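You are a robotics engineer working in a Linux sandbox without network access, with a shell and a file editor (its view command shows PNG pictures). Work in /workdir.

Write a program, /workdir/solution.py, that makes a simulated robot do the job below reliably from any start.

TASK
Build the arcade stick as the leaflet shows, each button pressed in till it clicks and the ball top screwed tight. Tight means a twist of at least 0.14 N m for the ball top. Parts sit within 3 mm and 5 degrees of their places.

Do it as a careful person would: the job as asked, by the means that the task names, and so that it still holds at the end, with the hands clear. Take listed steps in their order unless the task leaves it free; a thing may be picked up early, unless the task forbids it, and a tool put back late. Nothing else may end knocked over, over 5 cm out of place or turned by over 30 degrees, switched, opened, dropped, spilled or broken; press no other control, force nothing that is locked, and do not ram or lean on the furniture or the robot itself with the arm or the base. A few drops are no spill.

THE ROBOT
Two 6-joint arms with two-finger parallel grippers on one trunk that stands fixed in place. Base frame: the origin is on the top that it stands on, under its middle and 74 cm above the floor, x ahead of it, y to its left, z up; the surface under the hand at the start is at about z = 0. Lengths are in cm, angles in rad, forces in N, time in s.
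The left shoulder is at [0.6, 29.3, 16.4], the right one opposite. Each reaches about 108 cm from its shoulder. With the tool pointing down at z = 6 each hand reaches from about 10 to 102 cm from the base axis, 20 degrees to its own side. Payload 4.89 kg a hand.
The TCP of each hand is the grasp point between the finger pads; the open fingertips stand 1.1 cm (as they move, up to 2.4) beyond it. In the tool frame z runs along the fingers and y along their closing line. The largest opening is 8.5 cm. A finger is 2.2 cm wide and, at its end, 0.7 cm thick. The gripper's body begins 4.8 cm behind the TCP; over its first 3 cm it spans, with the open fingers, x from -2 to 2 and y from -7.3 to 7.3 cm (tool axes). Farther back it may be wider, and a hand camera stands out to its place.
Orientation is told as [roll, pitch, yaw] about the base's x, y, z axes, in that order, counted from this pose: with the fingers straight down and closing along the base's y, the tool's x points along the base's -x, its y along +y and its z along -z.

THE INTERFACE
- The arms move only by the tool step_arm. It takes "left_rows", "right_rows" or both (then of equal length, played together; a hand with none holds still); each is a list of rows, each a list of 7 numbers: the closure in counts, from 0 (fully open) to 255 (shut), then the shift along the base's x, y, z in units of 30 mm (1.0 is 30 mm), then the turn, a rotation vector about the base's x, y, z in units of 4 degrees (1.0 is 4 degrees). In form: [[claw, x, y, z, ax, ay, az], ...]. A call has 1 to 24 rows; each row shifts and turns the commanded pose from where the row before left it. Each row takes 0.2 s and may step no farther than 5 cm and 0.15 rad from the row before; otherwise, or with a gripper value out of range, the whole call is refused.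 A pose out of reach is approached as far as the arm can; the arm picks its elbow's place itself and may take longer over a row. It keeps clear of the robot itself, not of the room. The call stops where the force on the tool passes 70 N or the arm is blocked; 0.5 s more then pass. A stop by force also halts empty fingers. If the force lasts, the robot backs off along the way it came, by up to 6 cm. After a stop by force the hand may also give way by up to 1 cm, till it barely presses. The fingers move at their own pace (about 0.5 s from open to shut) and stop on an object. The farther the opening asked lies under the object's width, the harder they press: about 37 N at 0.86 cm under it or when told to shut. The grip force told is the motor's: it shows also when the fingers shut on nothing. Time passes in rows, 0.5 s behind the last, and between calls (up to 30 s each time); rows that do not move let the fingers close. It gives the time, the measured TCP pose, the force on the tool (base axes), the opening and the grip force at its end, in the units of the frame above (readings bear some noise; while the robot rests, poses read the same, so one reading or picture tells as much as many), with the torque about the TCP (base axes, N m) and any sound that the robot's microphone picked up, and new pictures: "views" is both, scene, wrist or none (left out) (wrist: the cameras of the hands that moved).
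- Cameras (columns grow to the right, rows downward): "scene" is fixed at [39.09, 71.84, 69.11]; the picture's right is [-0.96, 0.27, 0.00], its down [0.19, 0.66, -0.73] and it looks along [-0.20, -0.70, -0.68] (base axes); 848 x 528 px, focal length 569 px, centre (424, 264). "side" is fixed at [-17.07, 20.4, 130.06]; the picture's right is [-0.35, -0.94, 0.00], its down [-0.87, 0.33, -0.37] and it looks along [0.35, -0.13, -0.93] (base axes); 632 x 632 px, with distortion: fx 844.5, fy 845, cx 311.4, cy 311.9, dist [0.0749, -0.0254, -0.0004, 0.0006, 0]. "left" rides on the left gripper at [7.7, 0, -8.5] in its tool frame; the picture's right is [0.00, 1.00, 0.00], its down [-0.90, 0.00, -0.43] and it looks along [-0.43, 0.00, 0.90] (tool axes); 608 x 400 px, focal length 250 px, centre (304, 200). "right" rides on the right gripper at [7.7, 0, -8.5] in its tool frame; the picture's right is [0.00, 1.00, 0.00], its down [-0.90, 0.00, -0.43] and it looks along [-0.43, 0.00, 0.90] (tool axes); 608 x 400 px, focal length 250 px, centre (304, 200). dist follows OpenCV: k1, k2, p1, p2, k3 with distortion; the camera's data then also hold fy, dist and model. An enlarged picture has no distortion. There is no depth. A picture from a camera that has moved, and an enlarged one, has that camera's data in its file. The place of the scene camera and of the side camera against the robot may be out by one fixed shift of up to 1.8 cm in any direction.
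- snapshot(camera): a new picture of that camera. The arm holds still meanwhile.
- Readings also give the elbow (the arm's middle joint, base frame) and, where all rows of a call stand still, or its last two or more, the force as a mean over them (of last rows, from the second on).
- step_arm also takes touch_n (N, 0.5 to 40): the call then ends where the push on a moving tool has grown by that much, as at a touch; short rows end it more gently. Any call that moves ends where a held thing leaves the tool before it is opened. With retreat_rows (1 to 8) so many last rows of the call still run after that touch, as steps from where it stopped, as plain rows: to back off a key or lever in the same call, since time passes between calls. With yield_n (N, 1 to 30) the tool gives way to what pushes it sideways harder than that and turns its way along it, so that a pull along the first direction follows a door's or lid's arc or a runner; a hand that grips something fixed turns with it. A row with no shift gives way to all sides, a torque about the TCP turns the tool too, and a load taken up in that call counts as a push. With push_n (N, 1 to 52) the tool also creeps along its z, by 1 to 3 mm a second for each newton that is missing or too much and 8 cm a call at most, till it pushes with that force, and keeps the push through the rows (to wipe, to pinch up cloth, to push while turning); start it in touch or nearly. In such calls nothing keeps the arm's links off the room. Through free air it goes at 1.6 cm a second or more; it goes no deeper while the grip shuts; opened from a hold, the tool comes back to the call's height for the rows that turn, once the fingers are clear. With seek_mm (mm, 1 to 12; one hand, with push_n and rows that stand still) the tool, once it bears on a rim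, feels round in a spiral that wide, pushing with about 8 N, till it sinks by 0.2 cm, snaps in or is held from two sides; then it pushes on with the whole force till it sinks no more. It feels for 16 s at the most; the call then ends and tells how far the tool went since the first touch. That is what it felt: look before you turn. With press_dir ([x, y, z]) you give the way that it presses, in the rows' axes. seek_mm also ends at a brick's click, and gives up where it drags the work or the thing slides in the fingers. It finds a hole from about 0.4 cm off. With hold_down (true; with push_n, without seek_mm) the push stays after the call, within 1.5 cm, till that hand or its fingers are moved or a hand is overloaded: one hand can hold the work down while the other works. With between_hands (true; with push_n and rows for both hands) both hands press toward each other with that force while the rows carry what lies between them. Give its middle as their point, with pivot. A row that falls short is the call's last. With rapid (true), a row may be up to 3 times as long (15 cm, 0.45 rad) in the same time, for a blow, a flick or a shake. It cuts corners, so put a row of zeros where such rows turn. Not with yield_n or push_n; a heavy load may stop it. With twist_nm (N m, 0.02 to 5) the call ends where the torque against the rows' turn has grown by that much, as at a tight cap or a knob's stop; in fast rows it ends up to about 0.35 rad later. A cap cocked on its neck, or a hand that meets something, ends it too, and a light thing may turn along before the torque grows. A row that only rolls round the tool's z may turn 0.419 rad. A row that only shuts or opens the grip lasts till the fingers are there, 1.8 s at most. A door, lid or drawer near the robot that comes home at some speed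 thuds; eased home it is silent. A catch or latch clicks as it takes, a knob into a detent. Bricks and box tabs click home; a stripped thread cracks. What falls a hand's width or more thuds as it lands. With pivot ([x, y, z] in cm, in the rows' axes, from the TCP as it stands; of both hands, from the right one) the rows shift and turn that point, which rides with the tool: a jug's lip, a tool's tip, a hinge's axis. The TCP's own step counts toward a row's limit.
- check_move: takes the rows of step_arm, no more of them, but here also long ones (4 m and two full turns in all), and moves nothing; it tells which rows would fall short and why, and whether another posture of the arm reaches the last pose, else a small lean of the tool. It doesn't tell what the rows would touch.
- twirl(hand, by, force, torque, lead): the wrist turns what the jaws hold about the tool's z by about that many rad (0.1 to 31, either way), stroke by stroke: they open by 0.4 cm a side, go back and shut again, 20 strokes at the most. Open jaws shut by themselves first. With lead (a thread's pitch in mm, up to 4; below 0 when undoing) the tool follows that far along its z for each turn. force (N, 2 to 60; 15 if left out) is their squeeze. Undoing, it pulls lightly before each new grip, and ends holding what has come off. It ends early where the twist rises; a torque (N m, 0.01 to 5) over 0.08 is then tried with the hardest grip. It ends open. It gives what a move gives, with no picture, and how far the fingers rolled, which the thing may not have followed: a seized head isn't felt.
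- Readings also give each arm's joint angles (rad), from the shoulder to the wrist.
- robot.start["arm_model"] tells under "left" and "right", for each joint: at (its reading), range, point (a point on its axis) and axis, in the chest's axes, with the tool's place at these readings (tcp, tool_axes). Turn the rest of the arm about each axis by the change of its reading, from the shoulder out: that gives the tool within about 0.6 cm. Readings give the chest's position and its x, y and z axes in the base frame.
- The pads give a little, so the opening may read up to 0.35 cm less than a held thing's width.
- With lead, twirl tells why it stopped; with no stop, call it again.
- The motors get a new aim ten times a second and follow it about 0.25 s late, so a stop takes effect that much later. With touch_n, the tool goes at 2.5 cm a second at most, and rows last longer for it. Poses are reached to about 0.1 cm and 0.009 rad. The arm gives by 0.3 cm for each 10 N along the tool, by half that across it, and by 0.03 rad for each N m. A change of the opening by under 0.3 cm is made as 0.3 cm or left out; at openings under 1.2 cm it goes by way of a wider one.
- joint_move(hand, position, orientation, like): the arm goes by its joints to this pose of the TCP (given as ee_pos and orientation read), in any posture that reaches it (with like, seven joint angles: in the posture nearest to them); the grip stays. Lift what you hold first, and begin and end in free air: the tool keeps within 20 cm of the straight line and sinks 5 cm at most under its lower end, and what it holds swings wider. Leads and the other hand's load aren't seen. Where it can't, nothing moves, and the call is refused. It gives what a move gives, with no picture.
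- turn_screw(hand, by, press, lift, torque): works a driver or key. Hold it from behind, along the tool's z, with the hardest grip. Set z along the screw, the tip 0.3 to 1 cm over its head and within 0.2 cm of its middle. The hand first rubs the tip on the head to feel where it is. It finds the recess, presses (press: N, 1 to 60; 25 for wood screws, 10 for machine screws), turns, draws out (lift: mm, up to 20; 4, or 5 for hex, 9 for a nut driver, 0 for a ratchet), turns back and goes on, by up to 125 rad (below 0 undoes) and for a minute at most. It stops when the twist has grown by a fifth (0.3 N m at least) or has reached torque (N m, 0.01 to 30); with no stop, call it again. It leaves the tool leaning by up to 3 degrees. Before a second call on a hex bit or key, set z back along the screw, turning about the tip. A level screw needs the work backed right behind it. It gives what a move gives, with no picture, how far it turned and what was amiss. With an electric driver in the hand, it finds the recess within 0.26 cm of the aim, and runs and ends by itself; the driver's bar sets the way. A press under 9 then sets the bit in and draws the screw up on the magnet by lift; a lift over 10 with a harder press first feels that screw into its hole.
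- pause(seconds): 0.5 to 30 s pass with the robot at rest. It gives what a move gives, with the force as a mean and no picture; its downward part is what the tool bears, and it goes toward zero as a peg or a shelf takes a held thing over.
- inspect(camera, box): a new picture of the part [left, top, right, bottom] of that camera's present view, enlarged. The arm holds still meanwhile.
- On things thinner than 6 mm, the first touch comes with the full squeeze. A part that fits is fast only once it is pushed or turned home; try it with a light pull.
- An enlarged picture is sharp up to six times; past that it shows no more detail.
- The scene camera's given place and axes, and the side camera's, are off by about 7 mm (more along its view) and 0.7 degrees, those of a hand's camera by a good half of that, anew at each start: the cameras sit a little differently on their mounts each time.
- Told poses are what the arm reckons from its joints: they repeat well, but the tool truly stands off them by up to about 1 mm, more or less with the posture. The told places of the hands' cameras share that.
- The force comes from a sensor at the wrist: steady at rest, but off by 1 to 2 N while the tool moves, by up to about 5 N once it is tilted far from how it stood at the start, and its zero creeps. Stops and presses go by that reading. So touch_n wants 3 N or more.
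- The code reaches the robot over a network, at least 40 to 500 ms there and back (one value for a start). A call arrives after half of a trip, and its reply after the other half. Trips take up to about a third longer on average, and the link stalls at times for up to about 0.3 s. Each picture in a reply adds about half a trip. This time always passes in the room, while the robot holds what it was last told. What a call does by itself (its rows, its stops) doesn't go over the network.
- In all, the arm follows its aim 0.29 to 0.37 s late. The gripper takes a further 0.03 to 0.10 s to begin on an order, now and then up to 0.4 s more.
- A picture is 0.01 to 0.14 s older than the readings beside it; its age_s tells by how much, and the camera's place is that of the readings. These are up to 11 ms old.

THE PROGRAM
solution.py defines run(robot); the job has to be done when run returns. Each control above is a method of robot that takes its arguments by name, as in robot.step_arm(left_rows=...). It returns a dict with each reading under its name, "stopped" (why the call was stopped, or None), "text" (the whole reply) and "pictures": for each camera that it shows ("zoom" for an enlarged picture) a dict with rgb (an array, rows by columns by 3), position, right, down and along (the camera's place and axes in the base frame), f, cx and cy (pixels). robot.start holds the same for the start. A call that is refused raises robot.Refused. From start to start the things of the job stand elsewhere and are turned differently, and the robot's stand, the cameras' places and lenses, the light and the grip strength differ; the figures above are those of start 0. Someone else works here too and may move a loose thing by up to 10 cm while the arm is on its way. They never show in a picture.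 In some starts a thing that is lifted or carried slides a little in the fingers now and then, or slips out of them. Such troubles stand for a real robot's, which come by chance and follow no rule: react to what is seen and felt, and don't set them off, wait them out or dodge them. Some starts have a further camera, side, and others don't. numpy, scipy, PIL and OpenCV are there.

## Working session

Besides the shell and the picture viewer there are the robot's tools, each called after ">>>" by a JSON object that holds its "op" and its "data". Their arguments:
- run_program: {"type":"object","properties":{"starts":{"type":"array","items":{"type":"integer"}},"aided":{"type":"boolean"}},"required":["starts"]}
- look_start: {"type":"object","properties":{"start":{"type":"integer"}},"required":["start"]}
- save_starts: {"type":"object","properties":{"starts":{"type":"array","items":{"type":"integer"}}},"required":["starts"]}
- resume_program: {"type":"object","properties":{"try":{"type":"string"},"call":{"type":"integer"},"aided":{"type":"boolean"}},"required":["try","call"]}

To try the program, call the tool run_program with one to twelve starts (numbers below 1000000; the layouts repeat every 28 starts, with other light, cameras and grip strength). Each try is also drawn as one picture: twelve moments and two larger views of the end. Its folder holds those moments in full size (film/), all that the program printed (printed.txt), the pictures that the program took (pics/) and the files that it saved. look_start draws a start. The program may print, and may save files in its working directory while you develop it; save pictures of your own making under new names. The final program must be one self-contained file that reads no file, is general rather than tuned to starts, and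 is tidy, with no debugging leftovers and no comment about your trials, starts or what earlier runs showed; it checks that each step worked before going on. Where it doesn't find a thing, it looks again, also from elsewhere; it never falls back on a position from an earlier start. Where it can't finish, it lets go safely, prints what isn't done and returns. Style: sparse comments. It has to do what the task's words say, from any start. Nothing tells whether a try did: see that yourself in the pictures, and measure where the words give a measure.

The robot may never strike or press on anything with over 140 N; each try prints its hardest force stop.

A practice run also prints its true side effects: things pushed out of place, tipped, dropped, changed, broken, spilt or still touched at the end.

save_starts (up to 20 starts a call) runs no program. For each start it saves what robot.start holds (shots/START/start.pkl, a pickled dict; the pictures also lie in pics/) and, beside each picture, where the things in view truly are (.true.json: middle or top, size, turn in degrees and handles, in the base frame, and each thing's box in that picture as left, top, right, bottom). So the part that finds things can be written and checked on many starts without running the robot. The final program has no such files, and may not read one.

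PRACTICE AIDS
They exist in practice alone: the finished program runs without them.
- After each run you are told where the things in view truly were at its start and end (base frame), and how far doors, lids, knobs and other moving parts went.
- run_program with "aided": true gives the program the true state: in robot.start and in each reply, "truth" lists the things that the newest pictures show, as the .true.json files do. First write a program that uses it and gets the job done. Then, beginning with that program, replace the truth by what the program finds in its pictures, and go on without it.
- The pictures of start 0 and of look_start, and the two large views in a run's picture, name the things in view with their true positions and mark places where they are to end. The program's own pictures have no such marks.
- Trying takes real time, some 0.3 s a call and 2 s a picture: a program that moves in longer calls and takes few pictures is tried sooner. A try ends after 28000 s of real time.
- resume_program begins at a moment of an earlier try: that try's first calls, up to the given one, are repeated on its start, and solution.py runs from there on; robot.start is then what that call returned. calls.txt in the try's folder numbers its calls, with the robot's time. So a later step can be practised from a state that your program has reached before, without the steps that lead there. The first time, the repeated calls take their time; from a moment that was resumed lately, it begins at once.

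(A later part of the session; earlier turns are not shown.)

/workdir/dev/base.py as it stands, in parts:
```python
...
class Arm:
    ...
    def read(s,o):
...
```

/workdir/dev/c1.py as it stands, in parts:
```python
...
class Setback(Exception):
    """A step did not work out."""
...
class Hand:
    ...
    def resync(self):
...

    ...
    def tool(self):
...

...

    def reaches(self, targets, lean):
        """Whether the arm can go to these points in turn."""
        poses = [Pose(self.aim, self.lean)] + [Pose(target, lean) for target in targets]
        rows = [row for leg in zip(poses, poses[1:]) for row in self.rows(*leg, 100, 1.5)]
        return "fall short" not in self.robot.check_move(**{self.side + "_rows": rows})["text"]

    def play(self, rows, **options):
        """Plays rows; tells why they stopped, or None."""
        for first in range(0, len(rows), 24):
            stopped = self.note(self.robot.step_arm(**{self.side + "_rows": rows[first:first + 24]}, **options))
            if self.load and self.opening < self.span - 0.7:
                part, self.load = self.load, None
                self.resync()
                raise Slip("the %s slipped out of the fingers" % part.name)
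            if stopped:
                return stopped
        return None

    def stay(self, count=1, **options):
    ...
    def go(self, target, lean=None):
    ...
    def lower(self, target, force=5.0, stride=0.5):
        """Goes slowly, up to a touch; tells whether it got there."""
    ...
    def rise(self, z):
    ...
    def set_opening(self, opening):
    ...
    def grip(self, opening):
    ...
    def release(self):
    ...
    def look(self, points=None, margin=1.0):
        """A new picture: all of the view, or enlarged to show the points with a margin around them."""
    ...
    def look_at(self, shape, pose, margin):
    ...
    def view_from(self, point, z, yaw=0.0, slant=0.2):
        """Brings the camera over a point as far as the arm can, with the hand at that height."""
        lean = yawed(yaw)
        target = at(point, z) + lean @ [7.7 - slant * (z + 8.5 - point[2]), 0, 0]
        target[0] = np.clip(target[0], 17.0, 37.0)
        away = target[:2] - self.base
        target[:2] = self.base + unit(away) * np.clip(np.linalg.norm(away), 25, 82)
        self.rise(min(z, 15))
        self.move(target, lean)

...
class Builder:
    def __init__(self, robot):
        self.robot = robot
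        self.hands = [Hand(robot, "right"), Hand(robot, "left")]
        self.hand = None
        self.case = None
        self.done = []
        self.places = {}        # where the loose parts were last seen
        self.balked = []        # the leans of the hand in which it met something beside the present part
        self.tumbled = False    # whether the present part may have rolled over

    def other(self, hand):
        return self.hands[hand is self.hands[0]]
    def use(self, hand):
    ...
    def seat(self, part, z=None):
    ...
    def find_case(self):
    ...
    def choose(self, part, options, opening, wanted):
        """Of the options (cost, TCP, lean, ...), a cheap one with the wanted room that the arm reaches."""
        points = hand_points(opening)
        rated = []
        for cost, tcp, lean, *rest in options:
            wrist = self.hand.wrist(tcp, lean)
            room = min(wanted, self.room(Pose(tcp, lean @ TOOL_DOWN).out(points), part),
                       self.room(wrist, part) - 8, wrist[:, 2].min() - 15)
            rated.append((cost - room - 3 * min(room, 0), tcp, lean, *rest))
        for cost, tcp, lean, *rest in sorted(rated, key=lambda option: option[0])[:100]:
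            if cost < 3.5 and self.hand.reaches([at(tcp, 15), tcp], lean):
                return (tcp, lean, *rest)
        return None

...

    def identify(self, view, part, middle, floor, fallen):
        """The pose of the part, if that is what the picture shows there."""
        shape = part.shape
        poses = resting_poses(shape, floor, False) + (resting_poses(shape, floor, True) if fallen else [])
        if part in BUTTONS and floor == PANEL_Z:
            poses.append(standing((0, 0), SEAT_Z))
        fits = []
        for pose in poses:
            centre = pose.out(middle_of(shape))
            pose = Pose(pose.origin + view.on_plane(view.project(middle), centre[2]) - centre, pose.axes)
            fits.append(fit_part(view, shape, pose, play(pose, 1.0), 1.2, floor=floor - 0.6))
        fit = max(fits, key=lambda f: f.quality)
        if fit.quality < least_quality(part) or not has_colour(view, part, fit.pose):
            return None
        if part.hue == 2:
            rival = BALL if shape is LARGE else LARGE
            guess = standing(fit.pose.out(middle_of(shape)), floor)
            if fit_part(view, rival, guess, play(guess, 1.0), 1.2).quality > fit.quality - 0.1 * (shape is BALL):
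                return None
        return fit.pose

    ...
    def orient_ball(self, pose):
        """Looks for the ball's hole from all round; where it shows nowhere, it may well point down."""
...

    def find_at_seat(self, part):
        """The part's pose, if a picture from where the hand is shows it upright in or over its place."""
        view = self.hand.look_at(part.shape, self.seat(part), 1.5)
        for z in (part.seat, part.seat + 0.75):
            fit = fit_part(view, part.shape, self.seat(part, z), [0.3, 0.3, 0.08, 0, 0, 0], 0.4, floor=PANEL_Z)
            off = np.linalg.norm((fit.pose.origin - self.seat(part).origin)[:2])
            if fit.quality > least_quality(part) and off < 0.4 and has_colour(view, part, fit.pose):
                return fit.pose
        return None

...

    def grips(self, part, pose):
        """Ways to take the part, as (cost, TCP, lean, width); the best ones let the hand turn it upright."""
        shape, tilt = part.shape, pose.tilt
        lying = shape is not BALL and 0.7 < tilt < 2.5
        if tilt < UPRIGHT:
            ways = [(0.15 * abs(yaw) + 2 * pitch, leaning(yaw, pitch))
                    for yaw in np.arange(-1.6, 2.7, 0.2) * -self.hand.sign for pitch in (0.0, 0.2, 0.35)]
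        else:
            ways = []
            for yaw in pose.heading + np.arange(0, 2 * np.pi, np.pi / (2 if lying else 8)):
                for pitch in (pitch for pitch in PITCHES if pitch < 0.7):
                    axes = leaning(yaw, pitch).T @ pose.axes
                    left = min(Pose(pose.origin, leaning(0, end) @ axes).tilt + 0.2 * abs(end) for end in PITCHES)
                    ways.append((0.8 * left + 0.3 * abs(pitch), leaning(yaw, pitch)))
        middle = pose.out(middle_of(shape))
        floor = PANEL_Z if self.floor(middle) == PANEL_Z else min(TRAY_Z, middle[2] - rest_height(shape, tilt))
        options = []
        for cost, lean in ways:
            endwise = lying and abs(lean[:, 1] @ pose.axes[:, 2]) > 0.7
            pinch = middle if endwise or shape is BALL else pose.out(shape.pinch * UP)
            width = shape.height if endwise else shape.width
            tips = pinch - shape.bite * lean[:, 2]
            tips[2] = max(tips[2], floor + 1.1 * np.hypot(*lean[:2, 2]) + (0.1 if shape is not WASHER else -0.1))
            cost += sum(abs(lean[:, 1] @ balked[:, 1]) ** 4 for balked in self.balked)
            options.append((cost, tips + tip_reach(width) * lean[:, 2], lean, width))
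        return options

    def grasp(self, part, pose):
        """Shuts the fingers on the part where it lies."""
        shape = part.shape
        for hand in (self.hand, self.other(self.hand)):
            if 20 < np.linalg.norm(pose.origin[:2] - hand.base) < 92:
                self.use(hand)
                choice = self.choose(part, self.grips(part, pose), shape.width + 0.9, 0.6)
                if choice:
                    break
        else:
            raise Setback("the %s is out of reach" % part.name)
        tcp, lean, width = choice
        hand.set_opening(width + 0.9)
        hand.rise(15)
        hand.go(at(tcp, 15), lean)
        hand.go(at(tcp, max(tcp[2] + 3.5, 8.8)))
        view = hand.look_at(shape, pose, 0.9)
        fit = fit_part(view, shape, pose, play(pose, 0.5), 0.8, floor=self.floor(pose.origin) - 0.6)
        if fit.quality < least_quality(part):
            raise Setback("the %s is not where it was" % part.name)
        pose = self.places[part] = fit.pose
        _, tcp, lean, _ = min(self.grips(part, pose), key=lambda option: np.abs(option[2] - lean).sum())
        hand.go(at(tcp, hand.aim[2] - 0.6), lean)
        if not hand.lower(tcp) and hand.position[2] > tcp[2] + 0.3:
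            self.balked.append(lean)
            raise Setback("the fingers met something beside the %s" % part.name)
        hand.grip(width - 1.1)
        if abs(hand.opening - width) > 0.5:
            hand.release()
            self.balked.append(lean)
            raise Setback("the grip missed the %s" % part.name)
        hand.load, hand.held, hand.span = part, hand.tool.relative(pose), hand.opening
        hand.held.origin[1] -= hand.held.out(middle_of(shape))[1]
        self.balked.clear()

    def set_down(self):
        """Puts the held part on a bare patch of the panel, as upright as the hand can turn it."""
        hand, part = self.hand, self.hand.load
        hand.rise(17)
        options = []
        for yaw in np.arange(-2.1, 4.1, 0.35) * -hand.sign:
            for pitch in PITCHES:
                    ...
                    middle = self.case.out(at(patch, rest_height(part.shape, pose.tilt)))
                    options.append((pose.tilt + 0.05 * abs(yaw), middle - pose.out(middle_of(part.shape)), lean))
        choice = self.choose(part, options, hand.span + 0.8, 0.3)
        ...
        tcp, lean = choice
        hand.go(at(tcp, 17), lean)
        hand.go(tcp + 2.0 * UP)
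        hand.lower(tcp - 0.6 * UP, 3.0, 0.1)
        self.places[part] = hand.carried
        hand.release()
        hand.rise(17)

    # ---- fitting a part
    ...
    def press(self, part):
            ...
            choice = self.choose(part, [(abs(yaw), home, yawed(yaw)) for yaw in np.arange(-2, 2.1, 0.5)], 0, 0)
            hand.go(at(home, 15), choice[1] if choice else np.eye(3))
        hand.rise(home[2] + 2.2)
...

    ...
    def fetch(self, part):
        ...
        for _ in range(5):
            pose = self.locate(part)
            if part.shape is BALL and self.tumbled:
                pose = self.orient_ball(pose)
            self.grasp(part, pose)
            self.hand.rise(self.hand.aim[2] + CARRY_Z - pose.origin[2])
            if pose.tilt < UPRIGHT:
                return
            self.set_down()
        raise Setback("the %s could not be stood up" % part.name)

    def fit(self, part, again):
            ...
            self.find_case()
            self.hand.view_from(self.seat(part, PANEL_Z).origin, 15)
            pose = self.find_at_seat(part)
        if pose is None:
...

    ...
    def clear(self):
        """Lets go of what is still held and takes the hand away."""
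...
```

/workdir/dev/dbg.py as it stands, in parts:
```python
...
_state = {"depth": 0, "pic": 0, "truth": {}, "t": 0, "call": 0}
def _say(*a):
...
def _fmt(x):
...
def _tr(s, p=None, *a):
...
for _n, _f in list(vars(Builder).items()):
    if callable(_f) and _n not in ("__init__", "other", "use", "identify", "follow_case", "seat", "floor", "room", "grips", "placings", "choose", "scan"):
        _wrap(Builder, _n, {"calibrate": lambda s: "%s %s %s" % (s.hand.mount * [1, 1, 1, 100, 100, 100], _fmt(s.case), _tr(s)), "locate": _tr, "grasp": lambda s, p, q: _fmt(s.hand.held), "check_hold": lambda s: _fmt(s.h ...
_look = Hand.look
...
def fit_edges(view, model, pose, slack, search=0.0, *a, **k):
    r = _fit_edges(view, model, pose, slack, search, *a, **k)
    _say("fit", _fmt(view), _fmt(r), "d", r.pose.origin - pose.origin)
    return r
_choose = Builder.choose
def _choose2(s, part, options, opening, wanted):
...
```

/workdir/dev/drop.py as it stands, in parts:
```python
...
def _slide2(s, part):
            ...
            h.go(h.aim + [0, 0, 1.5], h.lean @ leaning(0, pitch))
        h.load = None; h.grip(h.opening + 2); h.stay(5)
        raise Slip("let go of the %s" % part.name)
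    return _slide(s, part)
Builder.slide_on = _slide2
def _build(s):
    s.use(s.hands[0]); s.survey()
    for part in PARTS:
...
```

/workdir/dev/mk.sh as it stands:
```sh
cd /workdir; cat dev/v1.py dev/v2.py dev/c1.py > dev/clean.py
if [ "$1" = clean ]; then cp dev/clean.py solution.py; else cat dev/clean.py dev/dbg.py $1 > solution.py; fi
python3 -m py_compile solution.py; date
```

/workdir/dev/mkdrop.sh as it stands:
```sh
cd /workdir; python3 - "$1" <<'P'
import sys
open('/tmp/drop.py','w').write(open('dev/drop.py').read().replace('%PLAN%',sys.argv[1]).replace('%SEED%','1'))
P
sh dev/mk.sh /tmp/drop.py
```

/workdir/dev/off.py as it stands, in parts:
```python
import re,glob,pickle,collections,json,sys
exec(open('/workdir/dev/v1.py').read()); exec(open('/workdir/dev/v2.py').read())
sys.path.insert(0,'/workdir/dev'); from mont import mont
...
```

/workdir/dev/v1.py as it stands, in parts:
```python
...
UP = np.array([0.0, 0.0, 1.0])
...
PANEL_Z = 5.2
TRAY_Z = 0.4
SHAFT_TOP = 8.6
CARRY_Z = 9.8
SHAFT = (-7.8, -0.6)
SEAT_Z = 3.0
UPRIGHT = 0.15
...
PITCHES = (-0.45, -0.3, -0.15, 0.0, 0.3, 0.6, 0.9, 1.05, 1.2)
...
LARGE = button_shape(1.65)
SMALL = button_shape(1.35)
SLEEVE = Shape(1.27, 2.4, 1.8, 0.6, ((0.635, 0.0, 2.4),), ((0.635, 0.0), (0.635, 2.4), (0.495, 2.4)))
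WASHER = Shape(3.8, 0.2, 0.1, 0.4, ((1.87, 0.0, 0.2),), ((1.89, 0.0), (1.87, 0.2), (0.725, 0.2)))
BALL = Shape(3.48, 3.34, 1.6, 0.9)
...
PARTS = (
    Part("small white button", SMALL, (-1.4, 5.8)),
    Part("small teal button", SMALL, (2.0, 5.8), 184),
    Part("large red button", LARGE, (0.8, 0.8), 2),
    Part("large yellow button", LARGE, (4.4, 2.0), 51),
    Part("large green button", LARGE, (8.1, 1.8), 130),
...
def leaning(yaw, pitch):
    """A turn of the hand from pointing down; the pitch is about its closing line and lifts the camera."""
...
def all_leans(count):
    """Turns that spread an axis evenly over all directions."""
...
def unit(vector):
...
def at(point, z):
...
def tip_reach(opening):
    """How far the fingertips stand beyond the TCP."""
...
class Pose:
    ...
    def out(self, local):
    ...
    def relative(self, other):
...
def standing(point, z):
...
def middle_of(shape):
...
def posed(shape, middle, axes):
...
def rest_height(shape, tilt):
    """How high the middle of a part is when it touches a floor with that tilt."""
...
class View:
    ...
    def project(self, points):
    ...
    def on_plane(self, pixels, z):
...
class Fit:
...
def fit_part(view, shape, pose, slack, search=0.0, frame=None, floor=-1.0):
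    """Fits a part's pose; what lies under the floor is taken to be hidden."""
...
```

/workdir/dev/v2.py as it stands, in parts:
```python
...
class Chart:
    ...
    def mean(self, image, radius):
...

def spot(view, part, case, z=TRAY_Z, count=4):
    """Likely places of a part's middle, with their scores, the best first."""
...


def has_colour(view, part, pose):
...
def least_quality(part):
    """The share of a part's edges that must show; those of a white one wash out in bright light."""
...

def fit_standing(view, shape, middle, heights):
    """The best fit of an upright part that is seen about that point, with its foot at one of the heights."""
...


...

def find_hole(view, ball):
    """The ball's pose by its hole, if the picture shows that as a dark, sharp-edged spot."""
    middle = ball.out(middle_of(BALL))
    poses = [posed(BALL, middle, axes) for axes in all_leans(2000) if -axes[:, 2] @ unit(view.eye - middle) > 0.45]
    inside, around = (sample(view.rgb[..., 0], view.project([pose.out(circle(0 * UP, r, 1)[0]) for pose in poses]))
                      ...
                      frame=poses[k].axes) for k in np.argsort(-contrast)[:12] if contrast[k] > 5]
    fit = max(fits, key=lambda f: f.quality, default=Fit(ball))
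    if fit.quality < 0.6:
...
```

View /workdir/view/m.png

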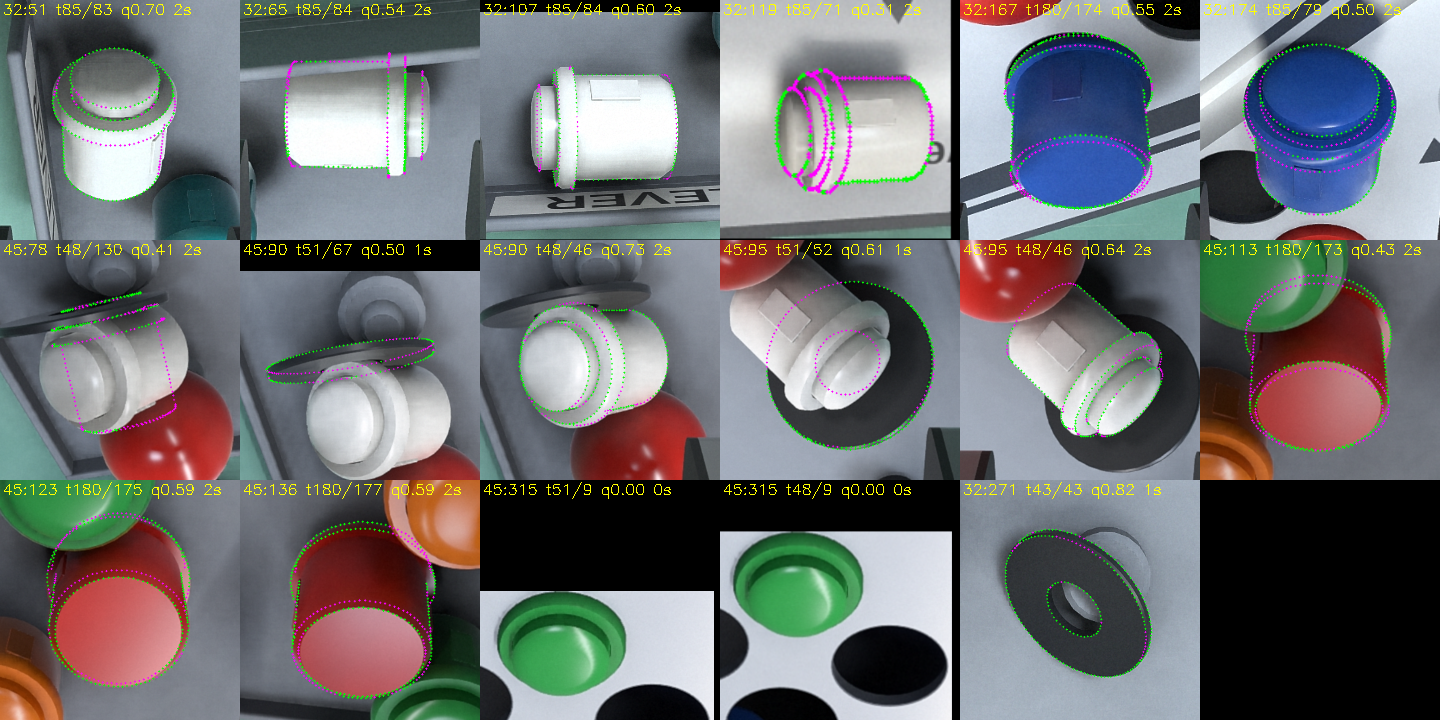

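```bash
cd /workdir && python3 - <<'E'
s=open('dev/v2.py').read()
a=s.index("def fit_standing("); b=s.index("def find_hole")
s=s[:a]+'''def hiding(floor):
    """The height under which a part on that floor can't be seen: it may have sunk into a hole of the panel."""
    return floor - (0.1 if floor == PANEL_Z else 2.0)


def fit_standing(view, shape, middle, floor):
    """The best fit of an upright part that is seen about that point: on the floor, its peg or in a hole."""
    heights = [floor] + [floor + 1.2] * (shape is WASHER) + [SEAT_Z] * (floor == PANEL_Z and shape in (SMALL, LARGE))
    poses = [standing(view.on_plane(view.project(middle), z + 0.6 * shape.height), z) for z in heights]
    fits = [fit_part(view, shape, pose, [1, 1, 0.3, 0, 0, 0], 1.2, floor=hiding(floor)) for pose in poses]
    return max(fits, key=lambda fit: fit.quality)


def fit_fallen(view, shape, middle, floor):
    """The best fit of a part that is seen about that point and may lie or lean in any way."""
    poses = []
    for axes in all_leans(80)[:80 if shape in (SMALL, LARGE) else 44]:
        z = floor + rest_height(shape, Pose(middle, axes).tilt)
        poses.append(posed(shape, view.on_plane(view.project(middle), z), axes))
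    for search in (1.0, 0.3):
        fits = [fit_part(view, shape, pose, [1, 1, 0.3, 0.3, 0.3, 0.3], search, floor=hiding(floor)) for pose in poses]
        fits.sort(key=lambda fit: -fit.quality * min(fit.count, 120))
        poses = [fit.pose for fit in fits[:10]]
    return fits[0]


def fit_all_round(views, shape, pose, floor):
    """Fits a pose to pictures from several sides in turn; the worst picture doesn't count for its quality."""
    slack = [0.3, 0.3, 0.02] + [0.1 * (shape is not BALL)] * 3
    for search in (0.6, 0.0, 0.0):
        qualities = []
        for view in views:
            fit = fit_part(view, shape, pose, slack, search, view.camera.axes, hiding(floor))
            pose = fit.pose if fit.quality > 0.3 else pose
            qualities.append(fit.quality)
    return Fit(pose, float(np.mean(sorted(qualities)[1:])))


'''+s[b:]
open('dev/v2.py','w').write(s)

s=open('dev/c1.py').read()
a=s.index("    def identify("); b=s.index("    def find_at_seat(")
s=s[:a]+'''    def resembles(self, view, part, fit):
        """Whether what was fitted has the part's colour and, if that is red, is not the other red part."""
        if not has_colour(view, part, fit.pose):
            return False
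        if part.hue != 2:
            return True
        middle = fit.pose.out(middle_of(part.shape))
        rival = fit_standing(view, BALL if part.shape is LARGE else LARGE, middle, self.floor(middle))
        return rival.quality < fit.quality - 0.1 * (part.shape is BALL)

    def scan(self, parts):
        """Notes those of the parts that stand in view."""
        view, zooms = self.hand.look(), []
        for part in parts:
            for _, middle in spot(view, part, self.case, TRAY_Z)[:2]:
                if not any(np.linalg.norm(middle - centre) <= 4 for centre, _ in zooms):
                    zooms.append((middle, self.hand.look(middle, 7.0)))
                zoom = min(zooms, key=lambda entry: np.linalg.norm(middle - entry[0]))[1]
                fit = fit_standing(zoom, part.shape, middle, TRAY_Z)
                if fit.quality > least_quality(part) and self.resembles(zoom, part, fit):
                    self.places[part] = fit.pose
                    break

    def survey(self):
        for shift in (-22, 24):
            self.hand.view_from(np.array([26.0, self.case.origin[1] + shift, 2.0]), 22)
            self.scan([part for part in PARTS if part not in self.places])

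    def examine(self, part, pose):
        """Looks from all round at a part that may have fallen over; gives its pose, or None."""
        hand, shape = self.hand, part.shape
        middle = pose.out(middle_of(shape))
        floor, views = self.floor(middle), []
        hand.set_opening(8.5)
        for yaw in np.array([-1.4, 0.0, 1.4, 2.8]) * -hand.sign:
            hand.view_from(middle, 13, yaw, 1.0 if shape is BALL else 0.6)
            views.append(hand.look(middle, shape.width / 2 + 1.8))
        leads = [pose] + [fit_fallen(view, shape, middle, floor).pose for view in views if shape is not BALL]
        fit = max((fit_all_round(views, shape, lead, floor) for lead in leads), key=lambda f: f.quality)
        if fit.quality < least_quality(part) - 0.05:
            return None
        middle, axis = fit.pose.out(middle_of(shape)), fit.pose.axes[:, 2]
        if shape is BALL:
            holes = [(view, find_hole(view, middle)) for view in views]
            facing = [(hole @ unit(view.eye - middle), hole) for view, hole in holes if hole is not None]
            axis = -max(facing, key=lambda entry: entry[0])[1] if facing else UP
        elif shape in (SLEEVE, WASHER) and axis[2] - 0.3 * axis[0] < 0:
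            axis = -axis
        tilt = np.arccos(axis[2])
        return posed(shape, middle, leaning(np.arctan2(axis[1], axis[0]), tilt * (tilt > UPRIGHT)))

    def search(self, part, hint=None):
        """Looks for the part from where the hand is; gives its pose, or None."""
        view, leads = self.hand.look(), []
        spots = [entry for floor in (TRAY_Z, PANEL_Z) for entry in spot(view, part, self.case, floor)]
        spots.sort(key=lambda entry: (0 if hint is None else 0.05 * np.linalg.norm(entry[1] - hint)) - entry[0])
        middles = [middle for _, middle in spots[:5]]
        for middle in [hint] + middles if hint is not None and hint[2] > PANEL_Z else middles:
            zoom, floor = self.hand.look(middle, 3.0), PANEL_Z if middle[2] > PANEL_Z else TRAY_Z
            fit = fit_standing(zoom, part.shape, middle, floor)
            if fit.quality < 0.72 and part.shape is not BALL:
                fallen = fit_fallen(zoom, part.shape, middle, floor)
                fit = fallen if fallen.quality > fit.quality + 0.05 and fallen.pose.tilt > 0.2 else fit
            if fit.quality > least_quality(part) - 0.12 and self.resembles(zoom, part, fit):
                if fit.pose.tilt < UPRIGHT and fit.quality > least_quality(part) and not self.tumbled:
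                    return fit.pose
                leads.append(fit)
        for lead in sorted(leads, key=lambda fit: -fit.quality)[:2]:
            pose = self.examine(part, lead.pose)
            if pose:
                return pose
        return None

    def locate(self, part):
        hand, pose = self.hand, None
        last = self.places.pop(part, None)
        if last:
            hand.view_from(last.origin, 16)
            pose = self.search(part, last.out(middle_of(part.shape)))
        if pose is None:
            hand.set_opening(8.5)
            self.find_case()
            points = [np.array([x, self.case.origin[1] + y, 2.0]) for x, y in
                      ((26, 0), (26, 22), (26, -22), (14, 12), (14, -12), (26, 40), (26, -40))]
            points.sort(key=lambda point: np.linalg.norm(point - last.origin) if last else 0)
            for point, yaw in [(p, 0.0) for p in points] + [(p, yaw) for p in points[:3] for yaw in (1.4, -1.4)]:
                hand.view_from(point, 20, yaw)
                pose = self.search(part)
                if pose:
                    break
            else:
                raise Setback("the %s was not found" % part.name)
        self.places[part] = pose
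        if self.floor(pose.origin) < PANEL_Z and (not last or np.linalg.norm(pose.origin - last.origin) > 1):
            hand.view_from(pose.origin, 16)
            self.scan([other for other in PARTS if other not in self.done and other is not part])
        return pose

'''+s[b:]

a=s.index("    def grips("); b=s.index("    def set_down(")
s=s[:a]+'''    def grips(self, part, pose):
        """Ways to take the part, as (cost, TCP, lean, width); the best ones let the hand turn it upright."""
        shape, tilt = part.shape, pose.tilt
        if tilt < UPRIGHT:
            ways = [(0.15 * abs(yaw) + 2 * pitch, leaning(yaw, pitch))
                    for yaw in np.arange(-2.2, 3.9, 0.2) * -self.hand.sign for pitch in (0.0, 0.2, 0.35, 0.6, 0.9)]
        else:
            count = 16 if shape is BALL or np.sin(tilt) < 0.35 else 4 if np.sin(tilt) > 0.95 else 2
            ways = []
            for yaw in pose.heading + np.arange(count) * 2 * np.pi / count:
                for pitch in (pitch for pitch in PITCHES if pitch < 1):
                    axes = leaning(yaw, pitch).T @ pose.axes
                    left = min(Pose(pose.origin, leaning(0, end) @ axes).tilt + 0.2 * abs(end) for end in PITCHES)
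                    ways.append((0.6 * left + 0.3 * abs(pitch), leaning(yaw, pitch)))
        middle = pose.out(middle_of(shape))
        floor = PANEL_Z if self.floor(middle) == PANEL_Z else min(TRAY_Z, middle[2] - rest_height(shape, tilt))
        options = []
        for cost, lean in ways:
            endwise = shape is not BALL and abs(lean[:, 1] @ pose.axes[:, 2]) > 0.7
            pinch = middle if endwise or shape is BALL else pose.out(shape.pinch * UP)
            width = shape.height if endwise else shape.width
            tips = pinch - shape.bite * lean[:, 2]
            tips[2] = max(tips[2], floor + 1.1 * np.hypot(*lean[:2, 2]) + (0.1 if shape is not WASHER else -0.1))
            cost += sum(0.8 * (lean[:, 1] @ balked[:, 1]) ** 4 for balked in self.balked)
            if np.linalg.norm((tips - pinch) @ lean) < 1.3 and tips[2] < pinch[2] + 0.9 * np.hypot(*lean[:2, 2]):
                options.append((cost, tips + tip_reach(width) * lean[:, 2], lean, width))
        return options

    def grasp(self, part, pose):
        """Shuts the fingers on the part where it lies."""
        shape = part.shape
        for hand in (self.hand, self.other(self.hand)):
            if 14 < np.linalg.norm(pose.origin[:2] - hand.base) < 96:
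                self.use(hand)
                choice = self.choose(part, self.grips(part, pose), shape.width + 0.9, 0.6)
                if choice:
                    break
        else:
            self.balked.clear()
            raise Setback("the %s is out of reach" % part.name)
        tcp, lean, width = choice
        hand.set_opening(width + 0.9)
        hand.rise(SAFE_Z)
        self.balked.append(lean)
        hand.go(at(tcp, SAFE_Z), lean)
        hand.go(at(tcp, max(tcp[2] + 3.5, 8.8)))
        if pose.tilt < UPRIGHT:
            view = hand.look_at(shape, pose, 0.9)
            fit = fit_part(view, shape, pose, [0.5, 0.5, 0.3, 0, 0, 0], 0.8, floor=hiding(self.floor(pose.origin)))
            if fit.quality < least_quality(part):
                raise Setback("the %s is not where it was" % part.name)
            pose = self.places[part] = fit.pose
            tcp = min(self.grips(part, pose), key=lambda option: np.abs(option[2] - lean).sum())[1]
            hand.go(at(tcp, hand.aim[2] - 0.6))
        if not hand.lower(tcp) and hand.position[2] > tcp[2] + 0.3:
            raise Setback("the fingers met something beside the %s" % part.name)
        hand.grip(width - 1.1)
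        if abs(hand.opening - width) > 0.5:
            hand.release()
            raise Setback("the grip missed the %s" % part.name)
        hand.load, hand.held, hand.span = part, hand.tool.relative(pose), hand.opening
        hand.held.origin[1] -= hand.held.out(middle_of(shape))[1]
        self.balked.clear()

'''+s[b:]
s=s.replace('''        hand.rise(17)
        options = []''','''        hand.rise(SAFE_Z)
        options = []''')
s=s.replace('''                    options.append((pose.tilt + 0.05 * abs(yaw), middle - pose.out(middle_of(part.shape)), lean))''','''                    cost = pose.tilt + 0.05 * abs(yaw) + sum(np.allclose(lean, balked) for balked in self.balked)
                    options.append((cost, middle - pose.out(middle_of(part.shape)), lean))''')
s=s.replace('''        hand.go(at(tcp, 17), lean)
        hand.go(tcp + 2.0 * UP)
        hand.lower(tcp - 0.6 * UP, 3.0, 0.1)
        self.places[part] = hand.carried
        hand.release()
        hand.rise(17)
''','''        self.balked.append(lean)
        hand.go(at(tcp, SAFE_Z), lean)
        hand.go(tcp + 2.0 * UP)
        hand.lower(tcp - 0.8 * UP, 5.0, 0.1)
        if hand.position[2] > tcp[2] + 1.2:
            raise Setback("the hand met something while setting down the %s" % part.name)
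        self.places[part], self.tumbled = hand.carried, True
        self.balked.clear()
        hand.release()
        hand.rise(SAFE_Z)
''')
s=s.replace('''            if cost < 3.5 and self.hand.reaches([at(tcp, 15), tcp], lean):''','''            if cost < 3.5 and self.hand.reaches(tcp, lean):''')
a=s.index("    def reaches("); b=s.index("    def play(")
s=s[:a]+'''    def reaches(self, tcp, lean):
        """Whether the arm can come down to a pose from above, with something to spare."""
        ends = [at(tcp, max(SAFE_Z, tcp[2])), tcp]
        targets = [end + shift for end in ends for shift in ([0.6, 0.6, 0], [-0.6, 0.6, 0], [0, -0.8, 0], [0, 0, 0])]
        poses = [Pose(self.aim, self.lean)] + [Pose(target, lean) for target in targets]
        rows = [row for leg in zip(poses, poses[1:]) for row in self.rows(*leg, 100, 1.0)]
        return "fall short" not in self.robot.check_move(**{self.side + "_rows": rows})["text"]

'''+s[b:]
s=s.replace('''            pose = self.locate(part)
            if part.shape is BALL and self.tumbled:
                pose = self.orient_ball(pose)
            self.grasp(part, pose)
            self.hand.rise(self.hand.aim[2] + CARRY_Z - pose.origin[2])
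            if pose.tilt < UPRIGHT:
                return
''','''            pose = self.locate(part)
            self.grasp(part, pose)
            hand = self.hand
            hand.rise(hand.aim[2] + CARRY_Z - min(pose.origin[2], pose.out(part.shape.height * UP)[2]))
            across, along, down = hand.held.axes[:, 2]
            if down < 0 and abs(along) < 0.05 and abs(across) < (0.05 if part.shape is BALL else 0.45):
                return
''')
s=s.replace("hand.rise(15)","hand.rise(SAFE_Z)").replace("hand.go(at(home, 15)","hand.go(at(home, SAFE_Z)").replace("self.rise(min(z, 15))","self.rise(min(z, SAFE_Z))").replace(".origin, 15)\n",".origin, SAFE_Z)\n")
s=s.replace('''        self.tumbled = False
        for hand in self.hands:''','''        self.tumbled = False
        self.balked.clear()
        for hand in self.hands:''')
open('dev/c1.py','w').write(s)

s=open('dev/v2.py').read()
s=s.replace('''def find_hole(view, ball):
    """The ball's pose by its hole, if the picture shows that as a dark, sharp-edged spot."""
    middle = ball.out(middle_of(BALL))
''','''def find_hole(view, middle):
    """The way from the ball's middle to its hole, if the picture shows that as a dark, sharp-edged spot."""
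''')
a=s.index("    fit = max(fits, key=lambda f: f.quality, default=Fit(ball))")
s=s[:a]+'''    fit = max(fits, key=lambda f: f.quality, default=Fit(poses[0]))
    return unit(fit.pose.origin - middle) if fit.quality > 0.6 else None
'''
s=s.replace("def spot(view, part, case, z=TRAY_Z, count=4):","def spot(view, part, case, z, count=4):")
open('dev/v2.py','w').write(s)
s=open('dev/v1.py').read()
s=s.replace("CARRY_Z = 9.8\n","CARRY_Z = 9.8\nSAFE_Z = 15.0\n")
open('dev/v1.py','w').write(s)
s=open('dev/dbg.py').read()
s=s.replace('"choose", "scan")','"choose", "scan", "resembles", "search")').replace('"orient_ball": lambda s, p: _tr(s, PARTS[-1])','"examine": _tr')
s=s.replace('''    _say("fit", _fmt(view), _fmt(r), "d", r.pose.origin - pose.origin)
    return r
''','''    if not _state.get("quiet"): _say("fit", _fmt(view), _fmt(r), "d", r.pose.origin - pose.origin)
    return r
def _hush(f):
    def g(*a, **k):
        _state["quiet"] = _state.get("quiet", 0) + 1
        try: r = f(*a, **k)
        finally: _state["quiet"] -= 1
        _say(" fit", _fmt(a[0]), f.__name__, _fmt(r)); return r
    return g
fit_fallen, fit_all_round, find_hole = _hush(fit_fallen), _hush(fit_all_round), _hush(find_hole)
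''')
open('dev/dbg.py','w').write(s)
s=open('dev/drop.py').read()
s=s.replace('''        h.load = None; h.grip(h.opening + 2); h.stay(5)
''','''        h.load = None
        if where == "way":
            d = unit(s.seat(part).origin[:2] - h.aim[:2]) * 4 / 3
            h.set_opening(h.opening + 1.5); h.play([[h.claw, d[0], d[1], 0, 0, 0, 0]] * 3); h.resync()
        h.grip(h.opening + 1.5); h.stay(5)
''')
open('dev/drop.py','w').write(s)
E
grep -n "play(pose\|resting_poses\|orient_ball" dev/c1.py dev/v2.py
sh dev/mkdrop.sh '{"small white button":[("here",0.5)],"large red button":[("here",0.3)],"shaft sleeve":[("here",0.3)],"dust washer":[("mat",0)],"ball top":[("way",0)]}'
```

```text
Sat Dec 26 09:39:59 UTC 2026
```

>>> {"op": "run_program", "data": {"starts": [32,45,58], "aided": true}}

```text
start 32: the program ran to its end; ended at 715 s after 432 calls; force stops 0; side effects: none; picture: runs/022_start32/film.png
truly, at the start (base frame, cm): arcade stick case middle [26.8, 8.1, 4.3], turned -86.0 degrees; shaft sleeve middle [26.5, 39.4, 1.6], turned -100.0 degrees; dust washer middle [25.6, 34.1, 1.7], turned -100.0 degrees; large red button middle [31.2, -18.8, 1.9], turned -86.0 degrees; large yellow button middle [31.7, -24.4, 1.9], turned -86.0 degrees; large green button middle [25.0, -13.7, 1.9], turned -86.0 degrees; large blue button middle [25.9, -24.8, 1.9], turned -86.0 degrees; large orange button middle [23.6, -18.9, 1.9], turned 37.0 degrees; large purple button middle [30.8, -13.2, 1.9], turned -86.0 degrees; small white button middle [31.0, 30.3, 1.9], turned -100.0 degrees; small teal button middle [32.0, 36.2, 1.9], turned -100.0 degrees; ball top middle [24.7, 29.0, 2.3], turned -100.0 degrees; button tray middle [28.7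, -19.0, 1.5], turned -86.0 degrees; arcade stick leaflet middle [52.8, 1.4, 13.3], turned -78.0 degrees; lever tray middle [28.5, 33.8, 1.5], turned -100.0 degrees; orange t-shirt middle [29.8, -43.0, 3.0], its own corners (two of the hem, then the upper outer ends) [[22.1, -41.0, 0.2], [28.8, -45.9, 0.5], [28.6, -51.6, 0.1], [24.3, -34.1, 0.1]], the middle of its top edge [39.6, -45.5, 0.9], 18% lying open
truly, at the end (base frame, cm): arcade stick case middle [21.2, 8.8, 4.3], turned -86.0 degrees; shaft sleeve middle [26.5, 39.4, 1.6], turned -100.0 degrees; dust washer middle [25.6, 34.1, 1.7], turned -100.0 degrees; large red button middle [22.0, 8.1, 4.6], turned -154.0 degrees; large yellow button middle [31.7, -24.4, 1.9], turned -86.0 degrees; large green button middle [25.0, -13.7, 1.9], turned -86.0 degrees; large blue button middle [25.9, -24.9, 1.9], turned -86.0 degrees; large orange button middle [23.6, -18.9, 1.9], turned 37.0 degrees; large purple button middle [30.8, -13.2, 1.9], turned -86.0 degrees; small white button middle [32.5, 33.5, 1.7], turned 163.0 degrees; small teal button middle [31.8, 36.2, 1.9], turned -99.0 degrees; ball top middle [24.7, 29.0, 2.3], turned -100.0 degrees; lever tray middle [28.5, 33.8, 1.5], turned -100.0 degrees; yellow cloth middle [29.0, 58.6, 1.6], its own corners [[26.5, 65.5, 0.1], [21.4, 57.2, 0.1], [34.4, 46.7, 0.1], [38.4, 64.5, 0.1]], 34% lying open
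let go of the small white button
the grip missed the small white button
the fingers met something beside the small white button
the grip missed the small white button
the grip missed the small white button
the small white button is out of reach
the fingers met something beside the small white button
the grip missed the small white button
gave up on the small white button
let go of the large red button
the rows must be a list of 1 to 24 entries
not done: small white button, small teal button, large yellow button, large green button, large blue button, large orange button, large purple button, shaft sleeve, dust washer, ball top

start 45: the program ran to its end; ended at 1772 s after 1281 calls; force stops 1, the hardest at 70 N; side effects: none; picture: runs/022_start45/film.png
truly, at the start (base frame, cm): arcade stick case middle [23.0, 7.1, 4.3], turned 53.0 degrees; shaft sleeve middle [25.0, 38.2, 1.6], turned -90.0 degrees; dust washer middle [25.0, 32.8, 1.7], turned -90.0 degrees; large red button middle [30.6, -19.0, 1.9], turned -90.0 degrees; large yellow button middle [30.6, -24.6, 1.9], turned -90.0 degrees; large green button middle [24.8, -13.4, 1.9], turned -90.0 degrees; large blue button middle [24.8, -24.6, 1.9], turned -90.0 degrees; large orange button middle [24.8, -19.0, 1.9], turned -90.0 degrees; large purple button middle [30.6, -13.4, 1.9], turned -90.0 degrees; small white button middle [31.0, 30.0, 1.9], turned -90.0 degrees; small teal button middle [32.7, 40.2, 1.9], turned 47.0 degrees; ball top middle [25.0, 27.6, 2.3], turned -90.0 degrees; arcade stick leaflet middle [53.9, 7.2, 13.3], turned -88.0 degrees; button tray middle [28.0, -19.0, 1.5], turned -90.0 degrees; lever tray middle [28.0, 33.0, 1.5], turned -90.0 degrees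; orange t-shirt middle [29.8, -43.0, 3.0], its own corners (two of the hem, then the upper outer ends) [[22.1, -41.0, 0.2], [28.8, -45.9, 0.5], [28.6, -51.6, 0.1], [24.3, -34.1, 0.1]], the middle of its top edge [39.6, -45.5, 0.9], 18% lying open
truly, at the end (base frame, cm): arcade stick case middle [23.0, 7.1, 4.3], turned 53.0 degrees; shaft sleeve middle [18.7, 0.6, 6.4], turned -169.0 degrees; dust washer middle [17.9, 28.5, 0.1], turned -90.0 degrees; large red button middle [22.9, 8.2, 4.6], turned 178.0 degrees; large yellow button middle [30.6, -24.6, 1.9], turned -90.0 degrees; large green button middle [24.8, -13.4, 1.9], turned -90.0 degrees; large blue button middle [24.8, -24.6, 1.9], turned -90.0 degrees; large orange button middle [24.8, -19.0, 1.9], turned -90.0 degrees; large purple button middle [30.8, -11.8, 1.9], turned -94.0 degrees; small white button middle [17.5, 9.5, 4.6], turned 74.0 degrees; small teal button middle [32.7, 40.2, 1.9], turned 48.0 degrees; ball top middle [24.6, 1.5, 6.9], turned -82.0 degrees; button tray middle [28.0, -19.0, 1.5], turned -90.0 degrees; arcade stick leaflet middle [53.9, 7.2, 13.3], turned -88.0 degrees; lever tray middle [28.0, 33.0, 1.5], turned -90.0 degrees
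let go of the small white button
let go of the large red button
let go of the shaft sleeve
let go of the dust washer
the fingers met something beside the dust washer
the grip missed the dust washer
the fingers met something beside the dust washer
the grip missed the dust washer
the fingers met something beside the dust washer
the grip missed the dust washer
the grip missed the dust washer
gave up on the dust washer
let go of the ball top
the ball top would not go into place
the ball top would not go into place
the ball top did not come tight
the ball top would not go into place
the ball top would not go into place
the ball top would not go into place
the ball top would not go into place
gave up on the ball top
not done: small teal button, large yellow button, large green button, large blue button, large orange button, large purple button, dust washer, ball top

start 58: the program ran to its end; ended at 1835 s after 1184 calls; force stops 0; side effects: none; picture: runs/022_start58/film.png
truly, at the start (base frame, cm): arcade stick case middle [33.3, 5.5, 4.3], turned 90.0 degrees; shaft sleeve middle [28.7, 41.1, 1.6], turned 170.0 degrees; dust washer middle [25.1, 33.0, 1.7], turned -91.0 degrees; large red button middle [30.6, -19.0, 1.9], turned -90.0 degrees; large yellow button middle [30.6, -24.6, 1.9], turned -90.0 degrees; large green button middle [24.8, -13.4, 1.9], turned -90.0 degrees; large blue button middle [24.8, -24.6, 1.9], turned -90.0 degrees; large orange button middle [24.8, -19.0, 1.9], turned -90.0 degrees; large purple button middle [30.6, -13.4, 1.9], turned -90.0 degrees; small white button middle [31.0, 30.0, 1.9], turned -91.0 degrees; small teal button middle [31.2, 36.0, 1.9], turned -91.0 degrees; ball top middle [25.0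, 27.8, 2.3], turned -91.0 degrees; button tray middle [28.0, -19.0, 1.5], turned -90.0 degrees; arcade stick leaflet middle [54.1, 7.7, 13.3], turned -89.0 degrees; lever tray middle [28.1, 33.1, 1.5], turned -91.0 degrees; orange t-shirt middle [29.8, -43.0, 3.0], its own corners (two of the hem, then the upper outer ends) [[22.1, -41.0, 0.2], [28.8, -45.9, 0.5], [28.6, -51.6, 0.1], [24.3, -34.1, 0.1]], the middle of its top edge [39.6, -45.5, 0.9], 18% lying open
truly, at the end (base frame, cm): arcade stick case middle [33.2, 5.5, 4.3], turned 89.0 degrees; shaft sleeve middle [18.1, 41.2, 0.6], turned 91.0 degrees; dust washer middle [17.0, 25.5, 0.1], turned -131.0 degrees; large red button middle [32.4, 6.3, 4.6], turned -77.0 degrees; large yellow button middle [30.6, -24.6, 1.9], turned -90.0 degrees; large green button middle [22.8, -11.8, 1.9], turned -79.0 degrees; large blue button middle [24.8, -24.6, 1.9], turned -90.0 degrees; large orange button middle [24.8, -19.0, 1.9], turned -90.0 degrees; large purple button middle [30.7, -13.3, 1.9], turned -90.0 degrees; small white button middle [27.3, 4.2, 4.6], turned 113.0 degrees; small teal button middle [33.7, 40.3, 1.9], turned -24.0 degrees; ball top middle [33.7, -2.3, 9.4], turned 75.0 degrees; arcade stick leaflet middle [54.1, 7.7, 13.3], turned -89.0 degrees; button tray middle [28.0, -19.0, 1.5], turned -90.0 degrees; lever tray middle [28.0, 32.9, 1.5], turned -92.0 degrees
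let go of the small white button
let go of the large red button
the fingers met something beside the large red button
let go of the shaft sleeve
the fingers met something beside the shaft sleeve
the fingers met something beside the shaft sleeve
the fingers met something beside the shaft sleeve
the fingers met something beside the shaft sleeve
the fingers met something beside the shaft sleeve
the shaft sleeve is out of reach
the fingers met something beside the shaft sleeve
gave up on the shaft sleeve
the fingers met something beside the dust washer
the grip missed the dust washer
the grip missed the dust washer
the grip missed the dust washer
the grip missed the dust washer
let go of the dust washer
the grip missed the dust washer
the grip missed the dust washer
gave up on the dust washer
let go of the ball top
the fingers met something beside the ball top
the fingers met something beside the ball top
the fingers met something beside the ball top
the fingers met something beside the ball top
the ball top would not go into place
not done: small teal button, large yellow button, large green button, large blue button, large orange button, large purple button, shaft sleeve, dust washer
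```

```bash
cd /workdir && ls dev runs | head -100 && wc -l dev/*.py && cat dev/mk.sh dev/mkdrop.sh dev/lg.sh dev/sum.sh
```

```text
dev:
ba0.pkl
ba0.py
ba1.py
ba2.pkl
ba2.py
base.py
c1.py
c1_old.py
cal0.pkl
clean.py
dbg.py
drop.py
leaf.py
lg.sh
mk.sh
mkdrop.sh
mont.py
off.py
ov.py
rect.py
shape.py
sum.sh
t1.py
t_det.py
tools.py
v1.py
v2.py
x1.py

runs:
003_start0
004_start0
005_start0
006_start0
007_start0
007_start3
007_start9
008_start0
009_start0
010_start0
011_start0
012_start0
013_start0
014_start0
015_start1
015_start10
015_start15
015_start2
015_start20
015_start25
015_start3
015_start9
016_start2
016_start9
017_start32
017_start33
017_start34
017_start35
017_start36
017_start39
017_start40
017_start41
017_start42
017_start44
018_start32
018_start45
019_start46
019_start47
019_start48
019_start49
019_start50
019_start51
019_start52
019_start53
019_start54
019_start55
019_start56
019_start57
020_start55
021_start55
022_start32
022_start45
022_start58
    65 dev/ba0.py
    16 dev/ba1.py
    36 dev/ba2.py
    58 dev/base.py
   671 dev/c1.py
   506 dev/c1_old.py
  1274 dev/clean.py
    87 dev/dbg.py
    35 dev/drop.py
    30 dev/leaf.py
    18 dev/mont.py
    27 dev/off.py
    20 dev/ov.py
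    31 dev/rect.py
    44 dev/shape.py
     9 dev/t1.py
    17 dev/t_det.py
    26 dev/tools.py
   420 dev/v1.py
   183 dev/v2.py
    23 dev/x1.py
  3596 total
cd /workdir; cat dev/v1.py dev/v2.py dev/c1.py > dev/clean.py
if [ "$1" = clean ]; then cp dev/clean.py solution.py; else cat dev/clean.py dev/dbg.py $1 > solution.py; fi
python3 -m py_compile solution.py; date
cd /workdir; python3 - "$1" <<'P'
import sys
open('/tmp/drop.py','w').write(open('dev/drop.py').read().replace('%PLAN%',sys.argv[1]).replace('%SEED%','1'))
P
sh dev/mk.sh /tmp/drop.py
# lg.sh run part nlines
awk -v p="> complete $2" 'index($0,p){f=1;print;next} f&&/> complete/{exit} f' $1/log.txt | grep -vE " fit v|> (find_case|locate|grasp|check_hold|line_up|find_at_seat|fetch|slide_on|press|fit )|< find_case|< line_up" | awk '{k=$0; sub(/^ *[0-9]+ +[0-9]+ +/,"",k); if(k!=p) print; p=k}' | sed 's/  */ /g; s/stopped in row [0-9]* (\(right\|left\) hand): //; s/step_arm //' | cut -c1-${W:-190} | sed -n "${4:-1},${3:-40}p"
for d in "$@"; do echo "== $d"; grep -E "SETBACK|heard: [^s]|left the|slid |slip|stopped: [^t]" $d/log.txt | awk '{k=$0; sub(/^ *[0-9]+ +[0-9]+ +/,"",k); if(k!=p) print; p=k}' | sed 's/  */ /g' | cut -c1-${W:-200} | head -${N:-8}; done
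```

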